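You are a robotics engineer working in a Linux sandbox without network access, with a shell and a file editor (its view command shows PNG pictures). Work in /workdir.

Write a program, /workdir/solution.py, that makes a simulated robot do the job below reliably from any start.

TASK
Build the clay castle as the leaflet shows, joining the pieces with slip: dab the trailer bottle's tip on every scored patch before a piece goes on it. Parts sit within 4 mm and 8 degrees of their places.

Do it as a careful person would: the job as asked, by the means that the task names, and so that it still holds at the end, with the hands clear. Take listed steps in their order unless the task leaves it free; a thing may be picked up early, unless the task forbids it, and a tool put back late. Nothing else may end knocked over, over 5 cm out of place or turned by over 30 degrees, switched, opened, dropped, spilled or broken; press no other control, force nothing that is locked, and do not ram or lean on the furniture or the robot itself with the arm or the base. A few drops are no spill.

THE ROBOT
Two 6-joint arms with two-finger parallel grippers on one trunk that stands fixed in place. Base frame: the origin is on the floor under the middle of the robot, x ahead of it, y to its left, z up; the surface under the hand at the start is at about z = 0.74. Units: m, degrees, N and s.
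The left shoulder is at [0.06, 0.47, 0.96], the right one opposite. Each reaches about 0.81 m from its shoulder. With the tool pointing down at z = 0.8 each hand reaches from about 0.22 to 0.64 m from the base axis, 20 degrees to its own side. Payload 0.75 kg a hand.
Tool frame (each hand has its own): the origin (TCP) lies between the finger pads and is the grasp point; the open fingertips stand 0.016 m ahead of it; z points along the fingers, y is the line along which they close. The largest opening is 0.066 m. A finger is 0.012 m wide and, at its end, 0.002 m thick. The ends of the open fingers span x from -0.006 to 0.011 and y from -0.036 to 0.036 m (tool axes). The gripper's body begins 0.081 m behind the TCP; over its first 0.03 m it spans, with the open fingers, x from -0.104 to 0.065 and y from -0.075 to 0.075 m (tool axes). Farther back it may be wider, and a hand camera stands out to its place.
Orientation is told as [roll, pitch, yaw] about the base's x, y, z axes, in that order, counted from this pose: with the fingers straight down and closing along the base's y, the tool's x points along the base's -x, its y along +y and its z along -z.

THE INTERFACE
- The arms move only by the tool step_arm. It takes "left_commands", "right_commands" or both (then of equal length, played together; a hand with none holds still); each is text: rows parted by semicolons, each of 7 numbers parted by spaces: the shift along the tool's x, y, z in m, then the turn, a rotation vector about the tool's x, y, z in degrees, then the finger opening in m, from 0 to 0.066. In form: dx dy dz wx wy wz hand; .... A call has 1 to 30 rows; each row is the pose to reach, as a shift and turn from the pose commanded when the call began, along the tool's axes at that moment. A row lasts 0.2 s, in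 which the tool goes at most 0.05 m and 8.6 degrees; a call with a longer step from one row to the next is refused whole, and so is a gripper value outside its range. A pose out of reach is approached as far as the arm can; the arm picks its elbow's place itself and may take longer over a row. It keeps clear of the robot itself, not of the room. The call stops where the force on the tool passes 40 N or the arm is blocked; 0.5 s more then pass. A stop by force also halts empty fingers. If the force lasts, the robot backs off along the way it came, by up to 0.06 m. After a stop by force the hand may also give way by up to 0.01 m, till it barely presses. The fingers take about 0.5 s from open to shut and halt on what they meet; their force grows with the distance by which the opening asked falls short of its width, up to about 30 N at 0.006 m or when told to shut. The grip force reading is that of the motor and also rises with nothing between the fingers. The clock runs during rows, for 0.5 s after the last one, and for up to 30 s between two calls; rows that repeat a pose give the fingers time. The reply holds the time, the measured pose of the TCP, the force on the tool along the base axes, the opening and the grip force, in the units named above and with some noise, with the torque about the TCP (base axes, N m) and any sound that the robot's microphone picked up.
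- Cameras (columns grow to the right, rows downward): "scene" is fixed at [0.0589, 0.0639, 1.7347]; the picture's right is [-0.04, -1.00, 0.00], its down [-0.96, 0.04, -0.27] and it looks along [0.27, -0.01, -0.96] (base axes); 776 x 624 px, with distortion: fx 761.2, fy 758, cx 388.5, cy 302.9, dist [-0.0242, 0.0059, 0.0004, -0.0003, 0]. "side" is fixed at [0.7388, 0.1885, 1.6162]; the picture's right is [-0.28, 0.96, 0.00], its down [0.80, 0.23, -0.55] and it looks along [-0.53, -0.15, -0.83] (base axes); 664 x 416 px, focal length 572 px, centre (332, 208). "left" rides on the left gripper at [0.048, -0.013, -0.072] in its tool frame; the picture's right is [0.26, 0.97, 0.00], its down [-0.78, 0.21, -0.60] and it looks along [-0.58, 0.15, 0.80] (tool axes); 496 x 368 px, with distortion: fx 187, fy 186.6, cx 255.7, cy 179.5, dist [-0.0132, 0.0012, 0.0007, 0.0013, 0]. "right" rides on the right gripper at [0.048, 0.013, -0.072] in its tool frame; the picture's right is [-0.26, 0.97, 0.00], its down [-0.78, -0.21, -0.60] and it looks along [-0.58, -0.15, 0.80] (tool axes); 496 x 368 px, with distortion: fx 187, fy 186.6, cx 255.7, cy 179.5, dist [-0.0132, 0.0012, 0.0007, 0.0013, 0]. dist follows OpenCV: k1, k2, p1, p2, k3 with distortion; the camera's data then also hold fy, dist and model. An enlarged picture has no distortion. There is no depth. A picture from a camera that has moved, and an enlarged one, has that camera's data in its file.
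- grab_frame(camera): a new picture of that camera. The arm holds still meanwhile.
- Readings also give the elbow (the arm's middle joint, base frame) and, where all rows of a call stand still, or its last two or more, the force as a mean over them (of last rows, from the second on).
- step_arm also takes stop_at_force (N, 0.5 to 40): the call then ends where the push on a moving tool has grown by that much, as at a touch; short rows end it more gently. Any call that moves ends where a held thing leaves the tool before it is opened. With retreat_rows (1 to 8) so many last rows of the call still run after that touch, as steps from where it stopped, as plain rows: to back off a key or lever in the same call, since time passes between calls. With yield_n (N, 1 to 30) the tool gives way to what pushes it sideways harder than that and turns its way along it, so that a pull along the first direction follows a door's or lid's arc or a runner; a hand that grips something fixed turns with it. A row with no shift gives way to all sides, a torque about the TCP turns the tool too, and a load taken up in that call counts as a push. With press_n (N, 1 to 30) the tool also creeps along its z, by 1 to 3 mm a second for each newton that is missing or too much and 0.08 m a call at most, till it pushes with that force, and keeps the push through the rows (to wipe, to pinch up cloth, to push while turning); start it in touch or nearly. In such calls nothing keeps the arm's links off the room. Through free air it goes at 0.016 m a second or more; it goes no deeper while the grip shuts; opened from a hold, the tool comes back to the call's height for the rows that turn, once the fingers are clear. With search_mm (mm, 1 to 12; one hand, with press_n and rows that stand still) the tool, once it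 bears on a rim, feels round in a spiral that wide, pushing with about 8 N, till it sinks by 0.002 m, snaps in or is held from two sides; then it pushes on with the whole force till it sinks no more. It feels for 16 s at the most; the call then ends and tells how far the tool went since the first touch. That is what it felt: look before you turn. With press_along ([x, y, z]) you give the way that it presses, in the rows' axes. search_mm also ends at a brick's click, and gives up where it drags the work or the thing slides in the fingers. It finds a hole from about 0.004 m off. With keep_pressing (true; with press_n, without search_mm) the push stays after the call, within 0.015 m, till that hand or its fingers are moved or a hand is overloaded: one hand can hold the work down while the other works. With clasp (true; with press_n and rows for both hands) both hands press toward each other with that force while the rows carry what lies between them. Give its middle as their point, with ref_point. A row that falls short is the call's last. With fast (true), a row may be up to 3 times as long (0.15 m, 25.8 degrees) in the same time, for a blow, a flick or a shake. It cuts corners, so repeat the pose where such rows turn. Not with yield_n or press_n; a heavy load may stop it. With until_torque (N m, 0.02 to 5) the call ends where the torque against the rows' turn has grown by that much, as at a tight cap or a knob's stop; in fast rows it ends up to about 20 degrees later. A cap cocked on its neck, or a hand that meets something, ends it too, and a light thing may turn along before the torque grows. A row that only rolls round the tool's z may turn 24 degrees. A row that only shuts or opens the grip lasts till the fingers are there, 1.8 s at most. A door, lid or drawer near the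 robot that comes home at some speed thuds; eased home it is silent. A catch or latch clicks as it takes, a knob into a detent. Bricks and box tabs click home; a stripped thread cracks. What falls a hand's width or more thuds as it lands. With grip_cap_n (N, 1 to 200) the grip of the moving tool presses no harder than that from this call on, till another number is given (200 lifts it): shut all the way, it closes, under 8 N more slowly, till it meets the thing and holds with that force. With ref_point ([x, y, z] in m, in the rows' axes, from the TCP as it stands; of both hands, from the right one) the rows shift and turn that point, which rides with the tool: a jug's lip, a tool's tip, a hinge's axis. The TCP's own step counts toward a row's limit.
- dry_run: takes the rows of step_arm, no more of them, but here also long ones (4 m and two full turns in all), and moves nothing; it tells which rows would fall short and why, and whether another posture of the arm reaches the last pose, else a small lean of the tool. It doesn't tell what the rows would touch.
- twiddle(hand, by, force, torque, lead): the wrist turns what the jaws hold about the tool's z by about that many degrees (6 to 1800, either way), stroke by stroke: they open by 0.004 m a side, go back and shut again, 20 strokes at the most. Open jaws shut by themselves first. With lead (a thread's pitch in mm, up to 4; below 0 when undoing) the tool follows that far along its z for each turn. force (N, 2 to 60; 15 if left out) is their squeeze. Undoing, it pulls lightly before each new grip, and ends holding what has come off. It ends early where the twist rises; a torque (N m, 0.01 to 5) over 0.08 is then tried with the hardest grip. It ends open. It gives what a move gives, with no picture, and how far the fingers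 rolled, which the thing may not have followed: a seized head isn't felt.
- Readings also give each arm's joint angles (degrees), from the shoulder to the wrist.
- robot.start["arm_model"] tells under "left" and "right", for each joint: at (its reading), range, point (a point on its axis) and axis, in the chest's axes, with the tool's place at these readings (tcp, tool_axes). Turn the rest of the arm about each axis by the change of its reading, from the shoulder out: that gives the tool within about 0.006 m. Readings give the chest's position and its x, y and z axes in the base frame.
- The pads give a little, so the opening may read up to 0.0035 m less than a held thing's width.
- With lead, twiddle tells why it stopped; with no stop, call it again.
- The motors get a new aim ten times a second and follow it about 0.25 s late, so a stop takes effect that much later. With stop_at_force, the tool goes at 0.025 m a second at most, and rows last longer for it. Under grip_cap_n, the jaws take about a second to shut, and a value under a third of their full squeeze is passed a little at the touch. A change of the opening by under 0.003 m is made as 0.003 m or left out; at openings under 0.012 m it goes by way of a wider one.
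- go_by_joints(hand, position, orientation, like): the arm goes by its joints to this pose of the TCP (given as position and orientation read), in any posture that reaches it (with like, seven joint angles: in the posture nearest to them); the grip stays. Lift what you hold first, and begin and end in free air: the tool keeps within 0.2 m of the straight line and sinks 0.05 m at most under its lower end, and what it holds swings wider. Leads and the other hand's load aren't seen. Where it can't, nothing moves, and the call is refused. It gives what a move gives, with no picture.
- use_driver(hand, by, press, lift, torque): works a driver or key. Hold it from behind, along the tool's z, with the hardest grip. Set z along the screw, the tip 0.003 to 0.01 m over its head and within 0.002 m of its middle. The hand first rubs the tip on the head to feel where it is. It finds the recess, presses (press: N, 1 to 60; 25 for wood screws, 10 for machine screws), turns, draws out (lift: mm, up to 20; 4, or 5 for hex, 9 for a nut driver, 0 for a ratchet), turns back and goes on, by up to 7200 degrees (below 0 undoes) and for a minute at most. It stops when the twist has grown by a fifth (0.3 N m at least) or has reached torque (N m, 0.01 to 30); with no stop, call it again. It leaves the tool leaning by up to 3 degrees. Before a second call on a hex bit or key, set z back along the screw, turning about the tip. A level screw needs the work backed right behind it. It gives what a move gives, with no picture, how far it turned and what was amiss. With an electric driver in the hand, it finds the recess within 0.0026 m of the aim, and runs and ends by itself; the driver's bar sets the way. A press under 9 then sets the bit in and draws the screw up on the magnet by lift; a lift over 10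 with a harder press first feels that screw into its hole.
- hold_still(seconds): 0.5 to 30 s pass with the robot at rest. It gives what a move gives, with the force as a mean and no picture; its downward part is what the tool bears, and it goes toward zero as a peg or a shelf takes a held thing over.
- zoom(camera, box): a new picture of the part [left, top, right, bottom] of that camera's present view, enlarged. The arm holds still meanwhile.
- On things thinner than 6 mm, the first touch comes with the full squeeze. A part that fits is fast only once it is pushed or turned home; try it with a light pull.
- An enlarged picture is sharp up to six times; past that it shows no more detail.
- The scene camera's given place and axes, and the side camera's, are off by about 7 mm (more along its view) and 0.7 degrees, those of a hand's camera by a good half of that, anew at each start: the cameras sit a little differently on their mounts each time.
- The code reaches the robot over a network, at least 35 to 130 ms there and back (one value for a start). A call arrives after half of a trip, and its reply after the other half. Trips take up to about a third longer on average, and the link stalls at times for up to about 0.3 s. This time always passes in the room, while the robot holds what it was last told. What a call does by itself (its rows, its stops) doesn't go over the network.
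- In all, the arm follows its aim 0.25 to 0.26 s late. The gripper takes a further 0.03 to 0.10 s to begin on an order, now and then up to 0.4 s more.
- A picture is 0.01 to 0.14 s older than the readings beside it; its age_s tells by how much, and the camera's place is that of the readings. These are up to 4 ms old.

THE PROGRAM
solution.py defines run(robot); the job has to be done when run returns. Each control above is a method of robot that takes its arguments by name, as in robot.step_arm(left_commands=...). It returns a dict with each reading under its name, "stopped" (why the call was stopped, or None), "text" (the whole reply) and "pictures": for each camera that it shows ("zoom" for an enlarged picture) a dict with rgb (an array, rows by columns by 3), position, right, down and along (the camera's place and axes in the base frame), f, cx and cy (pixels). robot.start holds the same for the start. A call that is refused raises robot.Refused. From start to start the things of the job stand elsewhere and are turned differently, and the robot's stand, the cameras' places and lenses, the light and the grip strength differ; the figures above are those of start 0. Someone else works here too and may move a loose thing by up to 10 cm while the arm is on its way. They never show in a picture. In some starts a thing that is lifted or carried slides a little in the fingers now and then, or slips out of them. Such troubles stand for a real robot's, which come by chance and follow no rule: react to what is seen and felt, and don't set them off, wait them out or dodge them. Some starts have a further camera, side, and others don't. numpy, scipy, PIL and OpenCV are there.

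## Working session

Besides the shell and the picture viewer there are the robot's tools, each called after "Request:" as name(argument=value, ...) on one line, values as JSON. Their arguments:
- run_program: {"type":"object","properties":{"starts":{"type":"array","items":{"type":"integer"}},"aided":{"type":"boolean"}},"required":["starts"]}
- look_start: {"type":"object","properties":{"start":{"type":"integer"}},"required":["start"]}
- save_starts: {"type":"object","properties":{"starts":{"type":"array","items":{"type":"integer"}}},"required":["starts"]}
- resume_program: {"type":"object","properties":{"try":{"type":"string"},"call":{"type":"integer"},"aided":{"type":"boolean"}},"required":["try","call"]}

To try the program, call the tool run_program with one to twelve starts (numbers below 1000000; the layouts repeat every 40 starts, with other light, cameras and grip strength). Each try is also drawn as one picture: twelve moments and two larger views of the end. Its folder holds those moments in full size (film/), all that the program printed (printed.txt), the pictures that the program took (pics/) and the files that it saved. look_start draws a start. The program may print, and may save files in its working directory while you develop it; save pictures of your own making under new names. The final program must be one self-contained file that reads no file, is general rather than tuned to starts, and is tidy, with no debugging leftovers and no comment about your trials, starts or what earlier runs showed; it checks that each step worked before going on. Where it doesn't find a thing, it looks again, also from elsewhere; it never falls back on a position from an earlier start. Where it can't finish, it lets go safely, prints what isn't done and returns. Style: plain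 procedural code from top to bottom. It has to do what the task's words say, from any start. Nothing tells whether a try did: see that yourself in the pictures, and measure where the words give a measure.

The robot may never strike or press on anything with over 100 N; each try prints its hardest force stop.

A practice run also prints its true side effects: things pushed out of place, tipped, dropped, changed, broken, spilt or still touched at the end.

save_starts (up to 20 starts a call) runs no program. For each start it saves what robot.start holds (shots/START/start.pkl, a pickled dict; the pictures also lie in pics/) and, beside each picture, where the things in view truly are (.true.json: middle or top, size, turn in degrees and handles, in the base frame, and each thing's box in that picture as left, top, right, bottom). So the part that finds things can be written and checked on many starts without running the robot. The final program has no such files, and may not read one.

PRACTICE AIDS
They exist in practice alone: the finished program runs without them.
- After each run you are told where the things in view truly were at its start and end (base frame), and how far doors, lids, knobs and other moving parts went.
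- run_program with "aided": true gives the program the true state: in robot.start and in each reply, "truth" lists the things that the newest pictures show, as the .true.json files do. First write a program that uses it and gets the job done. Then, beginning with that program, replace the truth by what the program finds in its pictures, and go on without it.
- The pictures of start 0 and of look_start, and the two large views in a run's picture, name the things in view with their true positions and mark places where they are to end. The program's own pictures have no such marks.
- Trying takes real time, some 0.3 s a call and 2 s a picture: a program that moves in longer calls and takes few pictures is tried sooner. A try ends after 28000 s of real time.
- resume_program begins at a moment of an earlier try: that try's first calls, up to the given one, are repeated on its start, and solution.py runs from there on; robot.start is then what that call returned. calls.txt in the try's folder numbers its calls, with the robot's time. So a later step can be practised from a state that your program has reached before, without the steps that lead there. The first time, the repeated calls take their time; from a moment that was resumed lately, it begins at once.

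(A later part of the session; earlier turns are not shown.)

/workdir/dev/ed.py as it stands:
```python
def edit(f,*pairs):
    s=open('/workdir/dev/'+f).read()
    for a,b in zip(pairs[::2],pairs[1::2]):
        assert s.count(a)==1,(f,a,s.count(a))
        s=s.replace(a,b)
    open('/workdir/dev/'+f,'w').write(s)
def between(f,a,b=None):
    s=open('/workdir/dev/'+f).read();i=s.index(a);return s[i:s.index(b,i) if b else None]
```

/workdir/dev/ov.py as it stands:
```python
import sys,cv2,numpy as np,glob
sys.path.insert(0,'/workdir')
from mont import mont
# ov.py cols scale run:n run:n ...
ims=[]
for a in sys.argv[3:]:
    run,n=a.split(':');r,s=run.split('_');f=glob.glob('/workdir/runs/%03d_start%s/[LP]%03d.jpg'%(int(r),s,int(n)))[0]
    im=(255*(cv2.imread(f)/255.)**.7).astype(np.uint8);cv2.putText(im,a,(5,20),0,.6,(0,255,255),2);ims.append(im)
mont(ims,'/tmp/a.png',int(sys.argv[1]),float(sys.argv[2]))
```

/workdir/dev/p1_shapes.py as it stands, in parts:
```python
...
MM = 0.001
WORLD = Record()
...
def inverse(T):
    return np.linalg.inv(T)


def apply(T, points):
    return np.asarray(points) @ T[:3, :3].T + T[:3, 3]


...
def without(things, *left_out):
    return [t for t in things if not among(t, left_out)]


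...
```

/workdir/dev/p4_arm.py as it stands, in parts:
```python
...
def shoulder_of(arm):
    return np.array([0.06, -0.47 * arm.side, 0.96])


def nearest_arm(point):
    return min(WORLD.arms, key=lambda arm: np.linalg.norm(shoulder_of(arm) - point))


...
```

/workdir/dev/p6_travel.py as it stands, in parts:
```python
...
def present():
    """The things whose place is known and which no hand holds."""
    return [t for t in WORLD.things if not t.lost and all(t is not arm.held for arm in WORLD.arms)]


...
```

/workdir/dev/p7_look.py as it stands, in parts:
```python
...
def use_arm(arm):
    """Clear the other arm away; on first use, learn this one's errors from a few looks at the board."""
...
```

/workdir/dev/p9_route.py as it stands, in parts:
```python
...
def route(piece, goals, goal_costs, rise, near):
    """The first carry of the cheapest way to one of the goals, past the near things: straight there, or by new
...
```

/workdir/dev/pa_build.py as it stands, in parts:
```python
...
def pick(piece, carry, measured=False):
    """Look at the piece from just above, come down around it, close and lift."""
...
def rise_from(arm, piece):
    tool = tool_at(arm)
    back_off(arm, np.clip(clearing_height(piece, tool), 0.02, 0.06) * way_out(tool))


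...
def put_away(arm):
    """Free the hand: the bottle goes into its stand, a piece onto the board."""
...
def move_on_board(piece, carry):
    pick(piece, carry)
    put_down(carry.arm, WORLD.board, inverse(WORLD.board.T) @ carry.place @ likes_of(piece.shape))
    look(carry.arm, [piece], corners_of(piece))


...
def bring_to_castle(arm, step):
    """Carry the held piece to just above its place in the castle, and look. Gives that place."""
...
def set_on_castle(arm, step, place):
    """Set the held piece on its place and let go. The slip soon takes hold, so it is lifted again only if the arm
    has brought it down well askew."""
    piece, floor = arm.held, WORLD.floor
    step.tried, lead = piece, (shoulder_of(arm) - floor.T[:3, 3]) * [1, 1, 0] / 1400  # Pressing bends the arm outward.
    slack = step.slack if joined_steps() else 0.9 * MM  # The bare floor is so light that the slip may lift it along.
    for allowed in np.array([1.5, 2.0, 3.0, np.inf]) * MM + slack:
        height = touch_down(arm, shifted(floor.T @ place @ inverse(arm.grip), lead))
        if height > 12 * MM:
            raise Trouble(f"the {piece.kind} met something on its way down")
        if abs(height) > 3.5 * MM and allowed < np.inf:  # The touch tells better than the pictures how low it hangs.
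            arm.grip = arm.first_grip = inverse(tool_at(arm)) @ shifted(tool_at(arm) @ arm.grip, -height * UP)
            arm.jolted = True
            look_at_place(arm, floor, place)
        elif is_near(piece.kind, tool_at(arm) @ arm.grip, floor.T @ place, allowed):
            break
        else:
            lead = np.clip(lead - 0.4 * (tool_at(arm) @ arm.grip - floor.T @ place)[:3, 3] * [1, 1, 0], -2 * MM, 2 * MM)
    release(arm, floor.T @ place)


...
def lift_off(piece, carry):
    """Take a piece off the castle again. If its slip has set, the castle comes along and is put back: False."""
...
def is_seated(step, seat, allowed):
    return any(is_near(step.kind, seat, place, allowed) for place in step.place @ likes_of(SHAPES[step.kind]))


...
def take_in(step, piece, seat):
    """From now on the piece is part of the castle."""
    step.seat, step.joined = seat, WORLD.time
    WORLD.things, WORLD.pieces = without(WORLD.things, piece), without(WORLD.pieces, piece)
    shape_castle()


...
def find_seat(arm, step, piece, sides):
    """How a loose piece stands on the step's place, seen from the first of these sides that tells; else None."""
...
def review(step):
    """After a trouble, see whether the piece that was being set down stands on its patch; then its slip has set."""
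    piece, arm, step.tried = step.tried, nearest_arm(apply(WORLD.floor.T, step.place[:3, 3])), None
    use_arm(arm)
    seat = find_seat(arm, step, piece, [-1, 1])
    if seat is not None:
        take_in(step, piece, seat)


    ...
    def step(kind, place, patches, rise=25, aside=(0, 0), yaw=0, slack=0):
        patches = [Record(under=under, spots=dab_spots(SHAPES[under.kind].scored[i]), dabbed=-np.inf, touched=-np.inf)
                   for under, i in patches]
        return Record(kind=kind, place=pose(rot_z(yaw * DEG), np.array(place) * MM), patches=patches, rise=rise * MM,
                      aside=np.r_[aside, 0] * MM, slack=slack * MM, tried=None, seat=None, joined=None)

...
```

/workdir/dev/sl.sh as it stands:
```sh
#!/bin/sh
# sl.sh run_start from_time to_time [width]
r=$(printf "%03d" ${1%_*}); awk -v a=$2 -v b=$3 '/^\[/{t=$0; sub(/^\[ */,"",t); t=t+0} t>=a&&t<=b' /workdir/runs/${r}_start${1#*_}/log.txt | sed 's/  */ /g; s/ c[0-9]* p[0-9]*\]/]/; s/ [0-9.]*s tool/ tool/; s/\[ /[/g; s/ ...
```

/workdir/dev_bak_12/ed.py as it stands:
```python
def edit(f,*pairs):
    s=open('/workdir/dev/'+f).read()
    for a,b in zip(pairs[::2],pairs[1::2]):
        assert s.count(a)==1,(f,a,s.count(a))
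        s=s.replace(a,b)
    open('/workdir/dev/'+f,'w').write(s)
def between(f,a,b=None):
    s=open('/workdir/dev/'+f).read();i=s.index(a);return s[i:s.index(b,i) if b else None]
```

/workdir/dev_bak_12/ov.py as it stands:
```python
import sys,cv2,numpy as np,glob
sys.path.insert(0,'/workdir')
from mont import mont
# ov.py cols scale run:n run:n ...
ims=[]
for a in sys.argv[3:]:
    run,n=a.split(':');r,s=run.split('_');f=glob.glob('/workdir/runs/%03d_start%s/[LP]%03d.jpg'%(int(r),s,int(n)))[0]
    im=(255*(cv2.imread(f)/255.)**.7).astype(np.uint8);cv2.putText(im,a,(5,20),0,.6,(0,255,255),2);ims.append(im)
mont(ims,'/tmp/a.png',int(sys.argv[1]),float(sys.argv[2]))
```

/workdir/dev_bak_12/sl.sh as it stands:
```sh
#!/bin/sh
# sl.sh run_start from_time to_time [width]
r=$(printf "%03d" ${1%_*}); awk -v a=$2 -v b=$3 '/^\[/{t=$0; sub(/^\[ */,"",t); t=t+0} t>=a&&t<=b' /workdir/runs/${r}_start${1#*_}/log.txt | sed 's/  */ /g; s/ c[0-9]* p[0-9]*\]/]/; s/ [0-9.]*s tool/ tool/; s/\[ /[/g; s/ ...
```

Request:
run_program(starts=[6136,6154,6160,6161,6162,6163,6164,6165,6166,6167,6168,6169], aided=true)

```text
start 6136: the program ran to its end; ended at 926 s after 498 calls; force stops 0; side effects: none; picture: runs/065_start6136/film.png
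truly, at the start (base frame, m): castle floor middle [0.397, -0.168, 0.753], turned 93.0 degrees; gate wall middle [0.323, 0.02, 0.776], turned -90.0 degrees; window wall middle [0.395, 0.005, 0.776], turned -90.0 degrees; short wall middle [0.307, -0.277, 0.776], turned 99.0 degrees; round tower middle [0.215, 0.207, 0.758], turned 0.0 degrees; cone roof middle [0.215, -0.137, 0.769], turned 55.0 degrees; short wall middle [0.424, 0.098, 0.776], turned -37.0 degrees; round tower middle [0.255, 0.067, 0.783], turned 20.0 degrees; cone roof middle [0.272, -0.368, 0.769], turned -68.0 degrees; battlement roof middle [0.375, -0.348, 0.758], turned -90.0 degrees; square turret middle [0.212, -0.058, 0.762], turned -150.0 degrees; pyramid spire middle [0.306, -0.19, 0.765], turned -27.0 degrees; slip trailer bottle middle [0.345, -0.455, 0.829], turned -90.0 degrees; clay pieces board middle [0.315, -0.17, 0.744], turned -90.0 degrees; trailer stand middle [0.345, -0.455, 0.786], turned -90.0 degrees; wire scoring tool middle [0.473, 0.109, 0.746], turned -86.0 degrees
truly, at the end (base frame, m): castle floor middle [0.398, -0.167, 0.753], turned 93.0 degrees; gate wall middle [0.413, -0.165, 0.786], turned -87.0 degrees; window wall middle [0.368, -0.168, 0.786], turned -87.0 degrees; short wall middle [0.392, -0.204, 0.786], turned 2.0 degrees; round tower middle [0.389, -0.098, 0.793], turned -151.0 degrees; cone roof middle [0.389, -0.1, 0.849], turned -18.0 degrees; short wall middle [0.389, -0.131, 0.786], turned -178.0 degrees; round tower middle [0.395, -0.236, 0.793], turned 35.0 degrees; cone roof middle [0.395, -0.235, 0.849], turned -37.0 degrees; battlement roof middle [0.391, -0.167, 0.823], turned -87.0 degrees; square turret middle [0.393, -0.167, 0.838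], turned -177.0 degrees; pyramid spire middle [0.392, -0.168, 0.869], turned 2.0 degrees; slip trailer bottle middle [0.344, -0.454, 0.829], turned -82.0 degrees; trailer stand middle [0.343, -0.454, 0.786], turned -90.0 degrees; black engobe brush middle [0.468, 0.55, 0.746], turned -88.0 degrees; slip brush middle [0.468, 0.32, 0.746], turned -93.0 degrees

start 6154: the program ran to its end; ended at 1070 s after 566 calls; force stops 0; side effects: none; picture: runs/065_start6154/film.png
truly, at the start (base frame, m): castle floor middle [0.518, -0.02, 0.753], turned -90.0 degrees; gate wall middle [0.473, 0.17, 0.776], turned -90.0 degrees; window wall middle [0.545, 0.155, 0.776], turned -90.0 degrees; short wall middle [0.356, -0.107, 0.776], turned 135.0 degrees; round tower middle [0.559, 0.235, 0.783], turned 126.0 degrees; cone roof middle [0.405, -0.155, 0.769], turned -90.0 degrees; short wall middle [0.467, -0.169, 0.776], turned 119.0 degrees; round tower middle [0.534, 0.304, 0.783], turned 167.0 degrees; cone roof middle [0.365, -0.251, 0.769], turned -159.0 degrees; battlement roof middle [0.543, -0.187, 0.758], turned -40.0 degrees; square turret middle [0.363, 0.254, 0.762], turned -22.0 degrees; pyramid spire middle [0.355, 0.19, 0.765], turned -73.0 degrees; slip trailer bottle middle [0.495, -0.305, 0.829], turned -90.0 degrees; trailer stand middle [0.495, -0.305, 0.786], turned -90.0 degrees; clay pieces board middle [0.465, -0.02, 0.744], turned -90.0 degrees; wire scoring tool middle [0.623, 0.259, 0.746], turned -86.0 degrees
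truly, at the end (base frame, m): castle floor middle [0.517, -0.019, 0.753], turned -90.0 degrees; gate wall middle [0.503, -0.019, 0.786], turned -89.0 degrees; window wall middle [0.547, -0.017, 0.786], turned -89.0 degrees; short wall middle [0.526, -0.055, 0.786], turned 180.0 degrees; round tower middle [0.525, 0.049, 0.793], turned -9.0 degrees; cone roof middle [0.525, 0.049, 0.849], turned -108.0 degrees; short wall middle [0.525, 0.02, 0.786], turned 179.0 degrees; round tower middle [0.526, -0.086, 0.794], turned 123.0 degrees; cone roof middle [0.525, -0.086, 0.849], turned 5.0 degrees; battlement roof middle [0.526, -0.018, 0.823], turned 89.0 degrees; square turret middle [0.525, -0.017, 0.838], turned 179.0 degrees; pyramid spire middle [0.524, -0.019, 0.869], turned 0.0 degrees; slip trailer bottle middle [0.49, -0.307, 0.829], turned -79.0 degrees; trailer stand middle [0.49, -0.307, 0.786], turned -93.0 degrees; black engobe brush middle [0.618, 0.7, 0.746], turned -88.0 degrees; slip brush middle [0.618, 0.47, 0.746], turned -93.0 degrees

start 6160: the program ran to its end; ended at 1018 s after 540 calls; force stops 0; side effects: none; picture: runs/065_start6160/film.png
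truly, at the start (base frame, m): castle floor middle [0.365, 0.042, 0.753], turned 0.0 degrees; gate wall middle [0.323, 0.17, 0.776], turned -90.0 degrees; window wall middle [0.395, 0.155, 0.776], turned -90.0 degrees; short wall middle [0.362, 0.317, 0.767], turned 2.0 degrees; round tower middle [0.368, 0.259, 0.783], turned -143.0 degrees; cone roof middle [0.278, -0.085, 0.769], turned -125.0 degrees; short wall middle [0.423, 0.227, 0.776], turned 91.0 degrees; round tower middle [0.29, 0.304, 0.783], turned 139.0 degrees; cone roof middle [0.256, -0.302, 0.769], turned 139.0 degrees; battlement roof middle [0.356, -0.194, 0.758], turned 7.0 degrees; square turret middle [0.221, 0.057, 0.762], turned -169.0 degrees; pyramid spire middle [0.209, -0.015, 0.765], turned -13.0 degrees; clay pieces board middle [0.315, -0.02, 0.744], turned -90.0 degrees; castle leaflet middle [0.572, -0.04, 0.873], turned -90.0 degrees; slip trailer bottle middle [0.345, -0.305, 0.829], turned -90.0 degrees; wire scoring tool middle [0.473, 0.259, 0.746], turned -86.0 degrees
truly, at the end (base frame, m): castle floor middle [0.364, 0.043, 0.753], turned 0.0 degrees; gate wall middle [0.365, 0.026, 0.787], turned -180.0 degrees; window wall middle [0.364, 0.071, 0.786], turned 180.0 degrees; short wall middle [0.401, 0.049, 0.786], turned -90.0 degrees; round tower middle [0.294, 0.05, 0.793], turned 126.0 degrees; cone roof middle [0.295, 0.05, 0.849], turned 159.0 degrees; short wall middle [0.327, 0.048, 0.786], turned 91.0 degrees; round tower middle [0.434, 0.049, 0.794], turned -79.0 degrees; cone roof middle [0.432, 0.048, 0.85], turned -72.0 degrees; battlement roof middle [0.363, 0.049, 0.824], turned -180.0 degrees; square turret middle [0.364, 0.05, 0.838], turned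 180.0 degrees; pyramid spire middle [0.364, 0.051, 0.869], turned -90.0 degrees; black engobe brush middle [0.468, 0.7, 0.746], turned -88.0 degrees; slip trailer bottle middle [0.343, -0.306, 0.829], turned -90.0 degrees; slip brush middle [0.468, 0.47, 0.746], turned -93.0 degrees; trailer stand middle [0.344, -0.306, 0.786], turned -90.0 degrees
299 s: the tower seems to have moved
897 s: the right hand lost its hold

start 6161: the program ran to its end; ended at 966 s after 514 calls; force stops 0; side effects: none; picture: runs/065_start6161/film.png
truly, at the start (base frame, m): castle floor middle [0.526, -0.135, 0.753], turned -90.0 degrees; gate wall middle [0.481, 0.055, 0.776], turned -90.0 degrees; window wall middle [0.553, 0.04, 0.776], turned -90.0 degrees; short wall middle [0.542, 0.105, 0.776], turned 178.0 degrees; round tower middle [0.508, 0.187, 0.783], turned -54.0 degrees; cone roof middle [0.412, -0.27, 0.769], turned -90.0 degrees; short wall middle [0.565, 0.161, 0.776], turned 30.0 degrees; round tower middle [0.399, 0.107, 0.783], turned -91.0 degrees; cone roof middle [0.371, -0.344, 0.769], turned -165.0 degrees; battlement roof middle [0.488, -0.306, 0.758], turned 93.0 degrees; square turret middle [0.442, -0.077, 0.762], turned -34.0 degrees; pyramid spire middle [0.42, -0.147, 0.765], turned 19.0 degrees; slip trailer bottle middle [0.502, -0.42, 0.829], turned -90.0 degrees; clay pieces board middle [0.473, -0.135, 0.744], turned -90.0 degrees; trailer stand middle [0.502, -0.42, 0.786], turned -90.0 degrees; castle leaflet middle [0.716, -0.174, 0.873], turned -90.0 degrees
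truly, at the end (base frame, m): castle floor middle [0.526, -0.135, 0.753], turned -90.0 degrees; gate wall middle [0.511, -0.134, 0.786], turned -90.0 degrees; window wall middle [0.555, -0.134, 0.786], turned -90.0 degrees; short wall middle [0.533, -0.098, 0.786], turned -1.0 degrees; round tower middle [0.532, -0.204, 0.794], turned -73.0 degrees; cone roof middle [0.532, -0.068, 0.849], turned -150.0 degrees; short wall middle [0.532, -0.172, 0.786], turned 180.0 degrees; round tower middle [0.533, -0.066, 0.793], turned 161.0 degrees; cone roof middle [0.533, -0.203, 0.849], turned -150.0 degrees; battlement roof middle [0.533, -0.135, 0.823], turned 90.0 degrees; square turret middle [0.533, -0.135, 0.838], turned 0.0 degrees; pyramid spire middle [0.534, -0.135, 0.869], turned 90.0 degrees; slip trailer bottle middle [0.502, -0.42, 0.829], turned -91.0 degrees; trailer stand middle [0.502, -0.42, 0.786], turned -90.0 degrees; black engobe brush middle [0.618, 0.6, 0.746], turned -88.0 degrees

start 6162: the program ran to its end; ended at 1348 s after 653 calls; force stops 0; side effects: none; picture: runs/065_start6162/film.png
truly, at the start (base frame, m): castle floor middle [0.418, -0.12, 0.753], turned -90.0 degrees; gate wall middle [0.373, 0.07, 0.776], turned -90.0 degrees; window wall middle [0.445, 0.055, 0.776], turned -90.0 degrees; short wall middle [0.449, 0.14, 0.776], turned 119.0 degrees; round tower middle [0.249, 0.022, 0.783], turned 42.0 degrees; cone roof middle [0.276, -0.233, 0.769], turned 150.0 degrees; short wall middle [0.348, -0.241, 0.776], turned -105.0 degrees; round tower middle [0.274, 0.164, 0.783], turned -46.0 degrees; cone roof middle [0.257, -0.16, 0.769], turned 55.0 degrees; battlement roof middle [0.425,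 -0.298, 0.758], turned -90.0 degrees; square turret middle [0.496, 0.121, 0.758], turned -90.0 degrees; pyramid spire middle [0.331, -0.094, 0.765], turned 42.0 degrees; slip trailer bottle middle [0.395, -0.405, 0.829], turned -90.0 degrees; trailer stand middle [0.395, -0.405, 0.786], turned -90.0 degrees; clay pieces board middle [0.365, -0.12, 0.744], turned -90.0 degrees; wire scoring tool middle [0.523, 0.159, 0.746], turned -86.0 degrees
truly, at the end (base frame, m): castle floor middle [0.416, -0.121, 0.753], turned -90.0 degrees; gate wall middle [0.4, -0.12, 0.786], turned -90.0 degrees; window wall middle [0.446, -0.121, 0.786], turned -90.0 degrees; short wall middle [0.423, -0.159, 0.786], turned 0.0 degrees; round tower middle [0.421, -0.053, 0.793], turned -92.0 degrees; cone roof middle [0.423, -0.189, 0.849], turned 165.0 degrees; short wall middle [0.424, -0.084, 0.786], turned 0.0 degrees; round tower middle [0.423, -0.19, 0.793], turned -33.0 degrees; cone roof middle [0.42, -0.053, 0.849], turned -33.0 degrees; battlement roof middle [0.422, -0.122, 0.824], turned -90.0 degrees; square turret middle [0.422, -0.12, 0.838], turned 179.0 degrees; pyramid spire middle [0.422, -0.121, 0.869], turned 0.0 degrees; slip trailer bottle middle [0.393, -0.405, 0.829], turned -97.0 degrees; trailer stand middle [0.393, -0.405, 0.786], turned -89.0 degrees; black engobe brush middle [0.518, 0.6, 0.746], turned -88.0 degrees; slip brush middle [0.518, 0.37, 0.746], turned -93.0 degrees
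396 s: the right hand lost its hold
426 s: the right hand lost its hold
478 s: the left hand lost its hold

start 6163: the program ran to its end; ended at 934 s after 487 calls; force stops 0; side effects: none; picture: runs/065_start6163/film.png
truly, at the start (base frame, m): castle floor middle [0.476, -0.177, 0.753], turned -90.0 degrees; gate wall middle [0.432, 0.013, 0.776], turned -90.0 degrees; window wall middle [0.504, -0.002, 0.776], turned -90.0 degrees; short wall middle [0.446, 0.134, 0.776], turned 51.0 degrees; round tower middle [0.32, -0.008, 0.783], turned -97.0 degrees; cone roof middle [0.311, -0.145, 0.769], turned -2.0 degrees; short wall middle [0.38, -0.18, 0.776], turned 119.0 degrees; round tower middle [0.342, 0.087, 0.783], turned 176.0 degrees; cone roof middle [0.329, -0.47, 0.769], turned 34.0 degrees; battlement roof middle [0.338, -0.293, 0.758], turned 90.0 degrees; square turret middle [0.53, -0.31, 0.762], turned -64.0 degrees; pyramid spire middle [0.433, -0.38, 0.765], turned 15.0 degrees; slip trailer bottle middle [0.451, -0.462, 0.829], turned -90.0 degrees; clay pieces board middle [0.422, -0.177, 0.744], turned -90.0 degrees; trailer stand middle [0.451, -0.462, 0.786], turned -90.0 degrees; castle leaflet middle [0.672, -0.19, 0.873], turned -90.0 degrees
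truly, at the end (base frame, m): castle floor middle [0.475, -0.177, 0.753], turned -90.0 degrees; gate wall middle [0.457, -0.178, 0.786], turned -90.0 degrees; window wall middle [0.504, -0.177, 0.786], turned -90.0 degrees; short wall middle [0.48, -0.213, 0.786], turned 180.0 degrees; round tower middle [0.483, -0.11, 0.794], turned -145.0 degrees; cone roof middle [0.482, -0.111, 0.849], turned 27.0 degrees; short wall middle [0.482, -0.14, 0.786], turned 180.0 degrees; round tower middle [0.481, -0.245, 0.793], turned -155.0 degrees; cone roof middle [0.481, -0.246, 0.849], turned 17.0 degrees; battlement roof middle [0.481, -0.178, 0.823], turned 90.0 degrees; square turret middle [0.48, -0.179, 0.838], turned -90.0 degrees; pyramid spire middle [0.481, -0.18, 0.869], turned -1.0 degrees; slip trailer bottle middle [0.45, -0.462, 0.829], turned -87.0 degrees; trailer stand middle [0.45, -0.462, 0.786], turned -90.0 degrees; black engobe brush middle [0.568, 0.55, 0.746], turned -88.0 degrees

start 6164: the program ran to its end; ended at 1043 s after 538 calls; force stops 0; side effects: none; picture: runs/065_start6164/film.png
truly, at the start (base frame, m): castle floor middle [0.417, -0.135, 0.753], turned -90.0 degrees; gate wall middle [0.372, 0.055, 0.776], turned -90.0 degrees; window wall middle [0.444, 0.039, 0.776], turned -90.0 degrees; short wall middle [0.358, 0.238, 0.744], turned 145.0 degrees; round tower middle [0.476, 0.165, 0.783], turned 74.0 degrees; cone roof middle [0.278, -0.224, 0.769], turned 72.0 degrees; short wall middle [0.342, -0.187, 0.776], turned -148.0 degrees; round tower middle [0.248, -0.006, 0.783], turned 64.0 degrees; cone roof middle [0.268, -0.302, 0.769], turned -65.0 degrees; battlement roof middle [0.395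, -0.304, 0.758], turned 178.0 degrees; square turret middle [0.507, -0.343, 0.754], turned 99.0 degrees; pyramid spire middle [0.315, -0.426, 0.765], turned 134.0 degrees; slip trailer bottle middle [0.393, -0.42, 0.829], turned -90.0 degrees; trailer stand middle [0.393, -0.42, 0.786], turned -90.0 degrees; clay pieces board middle [0.364, -0.135, 0.744], turned -90.0 degrees; wire scoring tool middle [0.523, 0.159, 0.746], turned -86.0 degrees
truly, at the end (base frame, m): castle floor middle [0.415, -0.137, 0.753], turned -90.0 degrees; gate wall middle [0.4, -0.137, 0.786], turned -90.0 degrees; window wall middle [0.446, -0.137, 0.786], turned -90.0 degrees; short wall middle [0.422, -0.174, 0.786], turned 179.0 degrees; round tower middle [0.422, -0.206, 0.793], turned 42.0 degrees; cone roof middle [0.423, -0.069, 0.849], turned 56.0 degrees; short wall middle [0.423, -0.098, 0.786], turned 180.0 degrees; round tower middle [0.422, -0.068, 0.793], turned 19.0 degrees; cone roof middle [0.422, -0.205, 0.849], turned -110.0 degrees; battlement roof middle [0.422, -0.137, 0.824], turned -90.0 degrees; square turret middle [0.423, -0.136, 0.838], turned -90.0 degrees; pyramid spire middle [0.423, -0.137, 0.869], turned 180.0 degrees; slip trailer bottle middle [0.388, -0.422, 0.829], turned -89.0 degrees; trailer stand middle [0.388, -0.421, 0.786], turned -92.0 degrees; black engobe brush middle [0.518, 0.6, 0.746], turned -88.0 degrees; slip brush middle [0.518, 0.37, 0.746], turned -93.0 degrees

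start 6165: the program ran to its end; ended at 987 s after 507 calls; force stops 0; side effects: none; picture: runs/065_start6165/film.png
truly, at the start (base frame, m): castle floor middle [0.438, -0.103, 0.753], turned 88.0 degrees; gate wall middle [0.373, 0.07, 0.776], turned -90.0 degrees; window wall middle [0.445, 0.055, 0.776], turned -90.0 degrees; short wall middle [0.307, -0.157, 0.776], turned -24.0 degrees; round tower middle [0.455, 0.2, 0.783], turned 38.0 degrees; cone roof middle [0.316, -0.207, 0.769], turned 92.0 degrees; short wall middle [0.279, -0.113, 0.776], turned 152.0 degrees; round tower middle [0.321, 0.202, 0.783], turned 31.0 degrees; cone roof middle [0.287, -0.374, 0.769], turned -73.0 degrees; battlement roof middle [0.449, -0.261, 0.758], turned -92.0 degrees; square turret middle [0.343, -0.105, 0.762], turned -178.0 degrees; pyramid spire middle [0.255, -0.028, 0.765], turned -173.0 degrees; slip trailer bottle middle [0.395, -0.405, 0.829], turned -90.0 degrees; trailer stand middle [0.395, -0.405, 0.786], turned -90.0 degrees; clay pieces board middle [0.365, -0.12, 0.744], turned -90.0 degrees; castle leaflet middle [0.622, -0.14, 0.873], turned -90.0 degrees
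truly, at the end (base frame, m): castle floor middle [0.438, -0.104, 0.753], turned 88.0 degrees; gate wall middle [0.455, -0.104, 0.786], turned -92.0 degrees; window wall middle [0.41, -0.102, 0.786], turned -92.0 degrees; short wall middle [0.433, -0.139, 0.786], turned -3.0 degrees; round tower middle [0.427, -0.172, 0.793], turned 38.0 degrees; cone roof middle [0.429, -0.172, 0.849], turned 106.0 degrees; short wall middle [0.434, -0.067, 0.786], turned -3.0 degrees; round tower middle [0.434, -0.036, 0.794], turned 70.0 degrees; cone roof middle [0.433, -0.036, 0.85], turned 104.0 degrees; battlement roof middle [0.431, -0.104, 0.823], turned -92.0 degrees; square turret middle [0.431, -0.105, 0.838], turned 178.0 degrees; pyramid spire middle [0.43, -0.104, 0.869], turned 178.0 degrees; slip trailer bottle middle [0.393, -0.405, 0.829], turned -84.0 degrees; trailer stand middle [0.394, -0.406, 0.786], turned -90.0 degrees; black engobe brush middle [0.518, 0.6, 0.746], turned -88.0 degrees; slip brush middle [0.518, 0.37, 0.746], turned -93.0 degrees
1 s: the left arm stopped: out of reach

start 6166: the program ran to its end; ended at 1046 s after 576 calls; force stops 0; side effects: none; picture: runs/065_start6166/film.png
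truly, at the start (base frame, m): castle floor middle [0.418, -0.02, 0.753], turned -90.0 degrees; gate wall middle [0.373, 0.17, 0.776], turned -90.0 degrees; window wall middle [0.445, 0.155, 0.776], turned -90.0 degrees; short wall middle [0.269, 0.212, 0.776], turned 25.0 degrees; round tower middle [0.422, 0.288, 0.783], turned 136.0 degrees; cone roof middle [0.301, -0.129, 0.769], turned -141.0 degrees; short wall middle [0.292, -0.051, 0.776], turned -66.0 degrees; round tower middle [0.29, 0.272, 0.783], turned 171.0 degrees; cone roof middle [0.29, -0.266, 0.769], turned -104.0 degrees; battlement roof middle [0.404, -0.174, 0.758], turned 96.0 degrees; square turret middle [0.495, 0.115, 0.759], turned -163.0 degrees; pyramid spire middle [0.291, 0.054, 0.765], turned -115.0 degrees; slip trailer bottle middle [0.395, -0.305, 0.829], turned -90.0 degrees; trailer stand middle [0.395, -0.305, 0.786], turned -90.0 degrees; clay pieces board middle [0.365, -0.02, 0.744], turned -90.0 degrees; castle leaflet middle [0.622, -0.04, 0.873], turned -90.0 degrees
truly, at the end (base frame, m): castle floor middle [0.418, -0.019, 0.753], turned -90.0 degrees; gate wall middle [0.401, -0.018, 0.786], turned -90.0 degrees; window wall middle [0.446, -0.018, 0.786], turned 90.0 degrees; short wall middle [0.423, 0.019, 0.786], turned 179.0 degrees; round tower middle [0.425, 0.048, 0.794], turned -14.0 degrees; cone roof middle [0.424, 0.049, 0.849], turned 174.0 degrees; short wall middle [0.424, -0.056, 0.786], turned -1.0 degrees; round tower middle [0.423, -0.088, 0.793], turned -116.0 degrees; cone roof middle [0.423, -0.089, 0.849], turned -107.0 degrees; battlement roof middle [0.424, -0.018, 0.824], turned 90.0 degrees; square turret middle [0.424, -0.018, 0.839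], turned -180.0 degrees; pyramid spire middle [0.423, -0.018, 0.87], turned -180.0 degrees; slip trailer bottle middle [0.393, -0.304, 0.829], turned -92.0 degrees; black engobe brush middle [0.518, 0.7, 0.746], turned -88.0 degrees; slip brush middle [0.518, 0.47, 0.746], turned -93.0 degrees; trailer stand middle [0.393, -0.305, 0.786], turned -90.0 degrees
231 s: the left hand lost its hold

start 6167: the program ran to its end; ended at 962 s after 489 calls; force stops 0; side effects: none; picture: runs/065_start6167/film.png
truly, at the start (base frame, m): castle floor middle [0.418, -0.07, 0.753], turned -90.0 degrees; gate wall middle [0.373, 0.12, 0.776], turned -90.0 degrees; window wall middle [0.445, 0.105, 0.776], turned -90.0 degrees; short wall middle [0.266, -0.047, 0.776], turned 63.0 degrees; round tower middle [0.258, 0.25, 0.783], turned -80.0 degrees; cone roof middle [0.344, -0.212, 0.769], turned -11.0 degrees; short wall middle [0.391, 0.047, 0.776], turned 175.0 degrees; round tower middle [0.475, 0.205, 0.783], turned -34.0 degrees; cone roof middle [0.256, -0.263, 0.769], turned -90.0 degrees; battlement roof middle [0.425, -0.248, 0.758], turned -90.0 degrees; square turret middle [0.311, 0.144, 0.762], turned -61.0 degrees; pyramid spire middle [0.361, -0.283, 0.765], turned 3.0 degrees; slip trailer bottle middle [0.395, -0.355, 0.829], turned -90.0 degrees; trailer stand middle [0.395, -0.355, 0.786], turned -90.0 degrees; clay pieces board middle [0.365, -0.07, 0.744], turned -90.0 degrees; castle leaflet middle [0.622, -0.09, 0.873], turned -90.0 degrees
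truly, at the end (base frame, m): castle floor middle [0.418, -0.071, 0.753], turned -90.0 degrees; gate wall middle [0.402, -0.071, 0.786], turned -90.0 degrees; window wall middle [0.446, -0.07, 0.786], turned -90.0 degrees; short wall middle [0.425, -0.109, 0.786], turned -1.0 degrees; round tower middle [0.258, 0.25, 0.783], turned -80.0 degrees; cone roof middle [0.344, -0.212, 0.769], turned -11.0 degrees; short wall middle [0.424, -0.034, 0.786], turned 179.0 degrees; round tower middle [0.475, 0.205, 0.783], turned -34.0 degrees; cone roof middle [0.256, -0.263, 0.769], turned -90.0 degrees; battlement roof middle [0.42, -0.08, 0.823], turned -90.0 degrees; square turret middle [0.311, 0.144, 0.762], turned -61.0 degrees; pyramid spire middle [0.361, -0.283, 0.765], turned 3.0 degrees; slip trailer bottle middle [0.394, -0.356, 0.829], turned -86.0 degrees; trailer stand middle [0.393, -0.355, 0.786], turned -90.0 degrees; black engobe brush middle [0.518, 0.65, 0.746], turned -88.0 degrees; clay pieces board middle [0.365, -0.07, 0.744], turned -90.0 degrees
truly, parts that move: right table drawer slides from 0 (shut) to 320 (open) mm: 0 at the start, 0 to 0 on the way, 0 at the end
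430 s: the right hand lost its hold
496 s: the roof is not where it seemed to lie
565 s: the roof is not where it seemed to lie
628 s: the roof is not where it seemed to lie
775 s: the floor is not where the right hand expected it
794 s: a roof is not found
831 s: the floor is not where the right hand expected it
850 s: a roof is not found
888 s: the floor is not where the right hand expected it
907 s: a roof is not found
943 s: the floor is not where the right hand expected it
962 s: a roof is not found

start 6168: the program ran to its end; ended at 1045 s after 573 calls; force stops 0; side effects: none; picture: runs/065_start6168/film.png
truly, at the start (base frame, m): castle floor middle [0.518, -0.052, 0.753], turned -90.0 degrees; gate wall middle [0.472, 0.138, 0.776], turned -90.0 degrees; window wall middle [0.544, 0.123, 0.776], turned -90.0 degrees; short wall middle [0.419, 0.2, 0.776], turned 86.0 degrees; round tower middle [0.626, 0.246, 0.768], turned 59.0 degrees; cone roof middle [0.405, -0.188, 0.769], turned -90.0 degrees; short wall middle [0.408, 0.048, 0.776], turned 40.0 degrees; round tower middle [0.471, 0.218, 0.783], turned -13.0 degrees; cone roof middle [0.406, -0.268, 0.769], turned -90.0 degrees; battlement roof middle [0.544, -0.242, 0.758], turned -70.0 degrees; square turret middle [0.367, -0.32, 0.762], turned 96.0 degrees; pyramid spire middle [0.376, -0.052, 0.765], turned 135.0 degrees; slip trailer bottle middle [0.496, -0.337, 0.829], turned -90.0 degrees; clay pieces board middle [0.465, -0.052, 0.744], turned -90.0 degrees; trailer stand middle [0.496, -0.337, 0.786], turned -90.0 degrees; wire scoring tool middle [0.619, 0.209, 0.746], turned -86.0 degrees
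truly, at the end (base frame, m): castle floor middle [0.517, -0.053, 0.753], turned -89.0 degrees; gate wall middle [0.501, -0.053, 0.786], turned 90.0 degrees; window wall middle [0.547, -0.052, 0.787], turned -90.0 degrees; short wall middle [0.524, -0.088, 0.786], turned 0.0 degrees; round tower middle [0.526, -0.12, 0.794], turned -100.0 degrees; cone roof middle [0.523, 0.016, 0.849], turned -30.0 degrees; short wall middle [0.524, -0.014, 0.786], turned 0.0 degrees; round tower middle [0.524, 0.016, 0.793], turned -112.0 degrees; cone roof middle [0.524, -0.121, 0.849], turned 76.0 degrees; battlement roof middle [0.523, -0.053, 0.824], turned 90.0 degrees; square turret middle [0.525, -0.052, 0.839], turned 90.0 degrees; pyramid spire middle [0.525, -0.054, 0.87], turned -180.0 degrees; slip trailer bottle middle [0.495, -0.338, 0.829], turned -87.0 degrees; trailer stand middle [0.494, -0.338, 0.786], turned -90.0 degrees; black engobe brush middle [0.618, 0.65, 0.746], turned -88.0 degrees; slip brush middle [0.618, 0.42, 0.746], turned -93.0 degrees
278 s: the right hand lost its hold

start 6169: the program ran to its end; ended at 1180 s after 586 calls; force stops 0; side effects: none; picture: runs/065_start6169/film.png
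truly, at the start (base frame, m): castle floor middle [0.538, 0.031, 0.753], turned -76.0 degrees; gate wall middle [0.473, 0.22, 0.776], turned -90.0 degrees; window wall middle [0.545, 0.205, 0.776], turned -90.0 degrees; short wall middle [0.639, 0.294, 0.763], turned 5.0 degrees; round tower middle [0.537, 0.349, 0.783], turned -112.0 degrees; cone roof middle [0.377, -0.149, 0.769], turned -77.0 degrees; short wall middle [0.369, 0.165, 0.776], turned 134.0 degrees; round tower middle [0.364, 0.22, 0.783], turned -42.0 degrees; cone roof middle [0.389, -0.26, 0.769], turned 74.0 degrees; battlement roof middle [0.525, -0.148, 0.758], turned -90.0 degrees; square turret middle [0.437, 0.112, 0.762], turned -109.0 degrees; pyramid spire middle [0.369, 0.074, 0.765], turned 154.0 degrees; slip trailer bottle middle [0.495, -0.255, 0.829], turned -90.0 degrees; clay pieces board middle [0.465, 0.03, 0.744], turned -90.0 degrees; wire scoring tool middle [0.619, 0.309, 0.746], turned -86.0 degrees; trailer stand middle [0.495, -0.255, 0.786], turned -90.0 degrees
truly, at the end (base frame, m): castle floor middle [0.536, 0.032, 0.753], turned -76.0 degrees; gate wall middle [0.52, 0.028, 0.786], turned 105.0 degrees; window wall middle [0.564, 0.039, 0.786], turned -75.0 degrees; short wall middle [0.55, -0.001, 0.786], turned -166.0 degrees; round tower middle [0.558, -0.033, 0.794], turned 128.0 degrees; cone roof middle [0.526, 0.099, 0.849], turned -79.0 degrees; short wall middle [0.533, 0.069, 0.786], turned 14.0 degrees; round tower middle [0.525, 0.099, 0.794], turned 166.0 degrees; cone roof middle [0.558, -0.031, 0.85], turned 132.0 degrees; battlement roof middle [0.542, 0.033, 0.823], turned -76.0 degrees; square turret middle [0.542, 0.035, 0.838], turned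 103.0 degrees; pyramid spire middle [0.542, 0.034, 0.869], turned -165.0 degrees; slip trailer bottle middle [0.49, -0.256, 0.829], turned -90.0 degrees; slip brush middle [0.618, 0.52, 0.746], turned -93.0 degrees; black engobe brush middle [0.618, 0.75, 0.746], turned -88.0 degrees; trailer stand middle [0.491, -0.257, 0.786], turned -90.0 degrees
472 s: the roof is not where the right hand expected it
```

```bash
cd /workdir/dev; python3 score.py 65 | cut -c1-110; sh sl.sh 65_6167 405 470 190; python3 ov.py 3 0.9 $(grep -o '^\[ *4[0-5][0-9] [^]]*\] L[0-9]*' ../runs/065_start6167/log.txt | sed 's/.* L/65_6167:/' | tail -6)
```

```text
065_start6136 11 max 1.6 mm 1 deg tilt 0 | 
065_start6154 11 max 3.0 mm 1 deg tilt 1 | wind(-2.0,1.5,0.0) shor(-1.0,2.5,0.0) shor(-2.0,1.5,0.0) roun(-1.3,
065_start6160 11 max 2.1 mm 1 deg tilt 1 | gate(1.0,-1.5,1.0) roun(1.7,-0.5,1.0) cone(-0.3,-1.5,1.0)
065_start6161 11 max 1.5 mm 1 deg tilt 0 | 
065_start6162 11 max 2.5 mm 1 deg tilt 2 | cone(0.3,-2.5,-0.0)
065_start6163 11 max 3.0 mm 1 deg tilt 1 | gate(1.0,-2.5,0.0) shor(-1.0,-1.5,0.0) roun(1.3,1.5,1.0) cone(2.3,0
065_start6164 11 max 2.5 mm 1 deg tilt 0 | wind(0.0,2.5,0.0) shor(-2.0,1.5,0.0) squa(-1.0,1.5,-0.0)
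065_start6165 11 max 3.3 mm 1 deg tilt 1 | shor(1.8,-2.7,0.0) roun(-0.0,2.1,0.0)
065_start6166 11 max 2.3 mm 1 deg tilt 2 | gate(-1.0,-1.5,0.0) shor(-1.0,-1.5,0.0) cone(1.7,-1.5,-0.0) pyra(-1
065_start6167 11 max 302.8 mm 29 deg tilt 1 | roun(-252.7,-166.5,-10.0) cone(72.7,-80.5,-80.0) roun(-207.7,50.
065_start6168 11 max 2.2 mm 1 deg tilt 2 | wind(-0.5,1.5,1.0) shor(-1.9,-0.1,0.0) roun(-1.2,1.3,1.0) shor(-1.9
065_start6169 11 max 2.1 mm 1 deg tilt 1 | shor(-1.6,-0.9,0.0) cone(-1.8,-0.4,1.0)
[405] L69 r q0.90 h0.82 tool[0 -0.5 0.][0. 0. 0.1] held(249)[-0.3 -0.8 0.1][0.4 -0.1 -0.] true-mine [-5. -1. -0.2]
[405] put_down bottle on stand
[408] miss [-0.7 1.5 -1.4][-0.2 0.2 0.4] F [0.6, -0.1, 1.6]
[408] L70 r q0.88 h0.88 tool[0.8 0.9 -0.1][0. 0.1 0.] stand(91,0.90,0.80)[-0.9 -0.2 0.][0. 0 -0.] held(237)[0.5 0.3 0.][-0.3 0.2 -0.3] true-mine [-1.8 -0.2 1.]
[411] touch miss [1.3 -1.2 1.9][0. 0. -0.3] F [0.1, -1.2, 4.1]
[411] touch_down -> -0.6 0.0s
[413] fingers 62.4 -> 61.9
[414] pick roof right tilt 0 at [426.2 -258. 748.] cost 1.5 
[418] miss [1.8 -0.6 3.1][0.1 -0.5 -0.3] F [1.4, -0.5, 2.5]
[418] L71 r q0.74 h tool[0 -0.5 1.2][-0.1 0 -0.] roof(435,0.76,0.55)[0 0.3 -0.][0 0. -0.2]
[421] miss [0.1 -0.2 0.2][0.1 0.1 -0.2] F [1.2, 0.8, 2.5]
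[421] L72 r q0.76 h tool[-0.1 0 0.1][0 0 0.] roof(447,0.78,0.57)[0 -0.1 -0.][0 0. -0.]
[423] miss [0.3 0.1 0.6][-0.1 0.2 0.] F [0.6, 0.0, 3.3]
[424] fingers 0.0 -> 57.1
[426] bring_to_castle roof
!!!! 430 s: the right hand lost its hold
[430] recover 
[435] P73 3.6s lost ['roof'] tipped [('bottle', 0), ('tower', 1), ('tower', 1), ('cone', 1)] unknown []
[444] L74 l q1.10 h tool[-0.7 0.4 -0.4][-0.1 0. -0.]
[444] P75 53.3s lost [] tipped [('bottle', 0), ('roof', 110), ('tower', 1), ('tower', 1), ('cone', 1)] unknown []
[444] ROUND ['roof']
```

View /tmp/a.png

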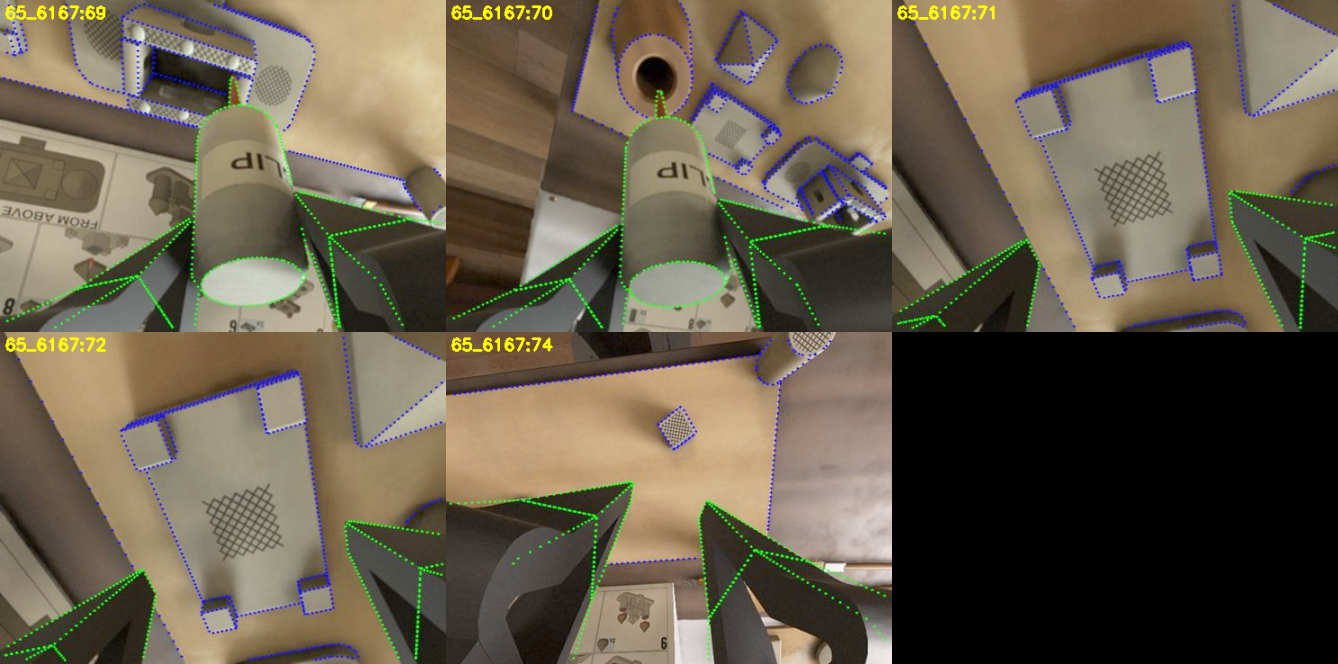

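```bash
cd /workdir/dev; cat > /tmp/e.py <<'E'
from ed import *
edit('pa_build.py',
'''    step.tried, lead = piece, (shoulder_of(arm) - floor.T[:3, 3]) * [1, 1, 0] / 1400  # Pressing bends the arm outward.
''','''    lead = (shoulder_of(arm) - floor.T[:3, 3]) * [1, 1, 0] / 1400  # Pressing bends the arm outward.
''',
'''    pick(piece, carry)
    place = bring_to_castle(arm, step)
''','''    pick(piece, carry)
    step.tried = piece
    place = bring_to_castle(arm, step)
''',
'''    """After a trouble, see whether the piece that was being set down stands on its patch; then its slip has set."""
    piece, arm, step.tried = step.tried, nearest_arm(apply(WORLD.floor.T, step.place[:3, 3])), None
    use_arm(arm)
    seat = find_seat(arm, step, piece, [-1, 1])
    if seat is not None:
        take_in(step, piece, seat)
''','''    """After a trouble, see whether the piece that was on its way stands on its patch. If it is off its place there,
    and the slip has not taken hold, it goes back onto the board."""
    piece, goal, step.tried = step.tried, WORLD.floor.T @ step.place, None
    if piece.sure and not piece.lost and not is_seated(step, inverse(WORLD.floor.T) @ piece.T, 20 * MM):
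        return
    arm = nearest_arm(goal[:3, 3])
    use_arm(arm)
    seat = find_seat(arm, step, piece, [-1, 1])
    if seat is None:
        return
    if not is_seated(step, seat, 3.8 * MM):
        carry = route(piece, [goal], [0], step.rise, without(present(), piece))
        if carry is not None:
            if lift_off(piece, carry):
                return put_away(carry.arm)
            rise_from(carry.arm, piece)
    take_in(step, piece, seat)
''')
E
PYTHONPATH=. python3 /tmp/e.py; cat z_resume.py; grep -n 'P73\|L72\|ROUND' ../runs/065_start6167/log.txt | cut -c1-60 | head -6; grep -h -B14 'lift_off ->' ../runs/0[56]*/log.txt | grep 'lift_off\|touch_down\|set_anew' | cut -c1-60
```

```text
def restore_from(robot, path):
    class U(pickle.Unpickler):
        def persistent_load(s, p):
            return {'robot': lambda: robot, 'shape': lambda: SHAPES[p[1]], 'rgb': lambda: None,
                    'fixed': lambda: {'platform': PLATFORM, 'table': TABLE}[p[1]]}[p[0]]()

        def find_class(s, module, name):
            return Record if name in ("Record", "SimpleNamespace") else super().find_class(module, name)
    raw = open(path, "rb").read()
    if "/W" not in path:
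        raw = pickle.loads(raw)[0]
    w, extra = U(io.BytesIO(raw)).load()
    vars(WORLD).clear()
    vars(WORLD).update(w)
    SHAPES["floor"] = WORLD.floor.shape
    return extra
13:[   66 c29 p16] ROUND ['window wall', 'short wall', 'shor
175:[  357 c203 p70] ROUND ['roof']
208:[  421 c240 p81] L72 r q0.76 h 0.1s tool[-0.1 -0.  0.1][
214:[  435 c254 p89] P73 3.6s lost ['roof'] tipped [('bottle
217:[  444 c256 p90] ROUND ['roof']
229:[  547 c282 p105] ROUND ['roof']
[  278 c154 p52]   touch_down -> -0.4 0.0s
[  281 c155 p52]   touch_down -> -0.2 0.0s
[  298 c167 p56]   lift_off -> FREE 0.5s
[  334 c194 p65]   lift_off -> STUCK 0.7s
[  361 c210 p71]   touch_down -> 0.5 0.0s
[  363 c211 p71]   touch_down -> 0.5 0.0s
[  375 c223 p75]   lift_off -> FREE 0.3s
[  726 c335 p105]   touch_down -> -0.3 0.0s
[  728 c336 p105]   touch_down -> -0.4 0.0s
[  744 c348 p109]   lift_off -> FREE 0.6s
[  790 c379 p119]   lift_off -> FREE 0.7s
[  255 c134 p45]   touch_down -> -0.0 0.0s
[  274 c147 p49]   lift_off -> FREE 0.6s
[  339 c183 p62]   touch_down -> -0.3 0.0s
[  353 c195 p66]   lift_off -> FREE 0.3s
[  344 c176 p56]   touch_down -> -0.0 0.0s
[  364 c190 p60]   lift_off -> FREE 0.4s
[  454 c238 p74]   touch_down -> 1.6 0.0s
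[  477 c254 p78]   lift_off -> STUCK 0.6s
[  803 c349 p104]   touch_down -> 0.5 0.0s
[  819 c361 p108]   lift_off -> FREE 0.3s
[ 1060 c489 p146]   lift_off -> STUCK 0.8s
[ 1186 c549 p163]   touch_down -> 0.1 0.0s
[ 1200 c561 p167]   lift_off -> FREE 0.4s
[ 1267 c594 p178]   touch_down -> 2.4 0.0s
[ 1269 c595 p178]   touch_down -> 3.4 0.0s
[ 1287 c607 p182]   lift_off -> FREE 0.6s
[ 1519 c734 p228]   touch_down -> -0.2 0.0s
[ 1536 c746 p232]   lift_off -> FREE 0.3s
[  402 c212 p66] set_anew short wall False
[  415 c221 p68]   lift_off -> STUCK 0.5s
[  347 c185 p59] set_anew window wall False
[  362 c195 p61]   lift_off -> STUCK 0.3s
[  583 c315 p101]   touch_down -> -1.9 0.0s
[  589 c320 p102] set_anew turret False
[  597 c326 p104]   lift_off -> FREE 0.3s
[  307 c154 p52]   touch_down -> 1.3 0.0s
[  315 c159 p53] set_anew window wall False
[  330 c167 p55]   lift_off -> FREE 0.3s
[  268 c141 p50]   touch_down -> 1.4 0.0s
[  275 c146 p51] set_anew window wall False
[  284 c152 p53]   lift_off -> FREE 0.4s
```

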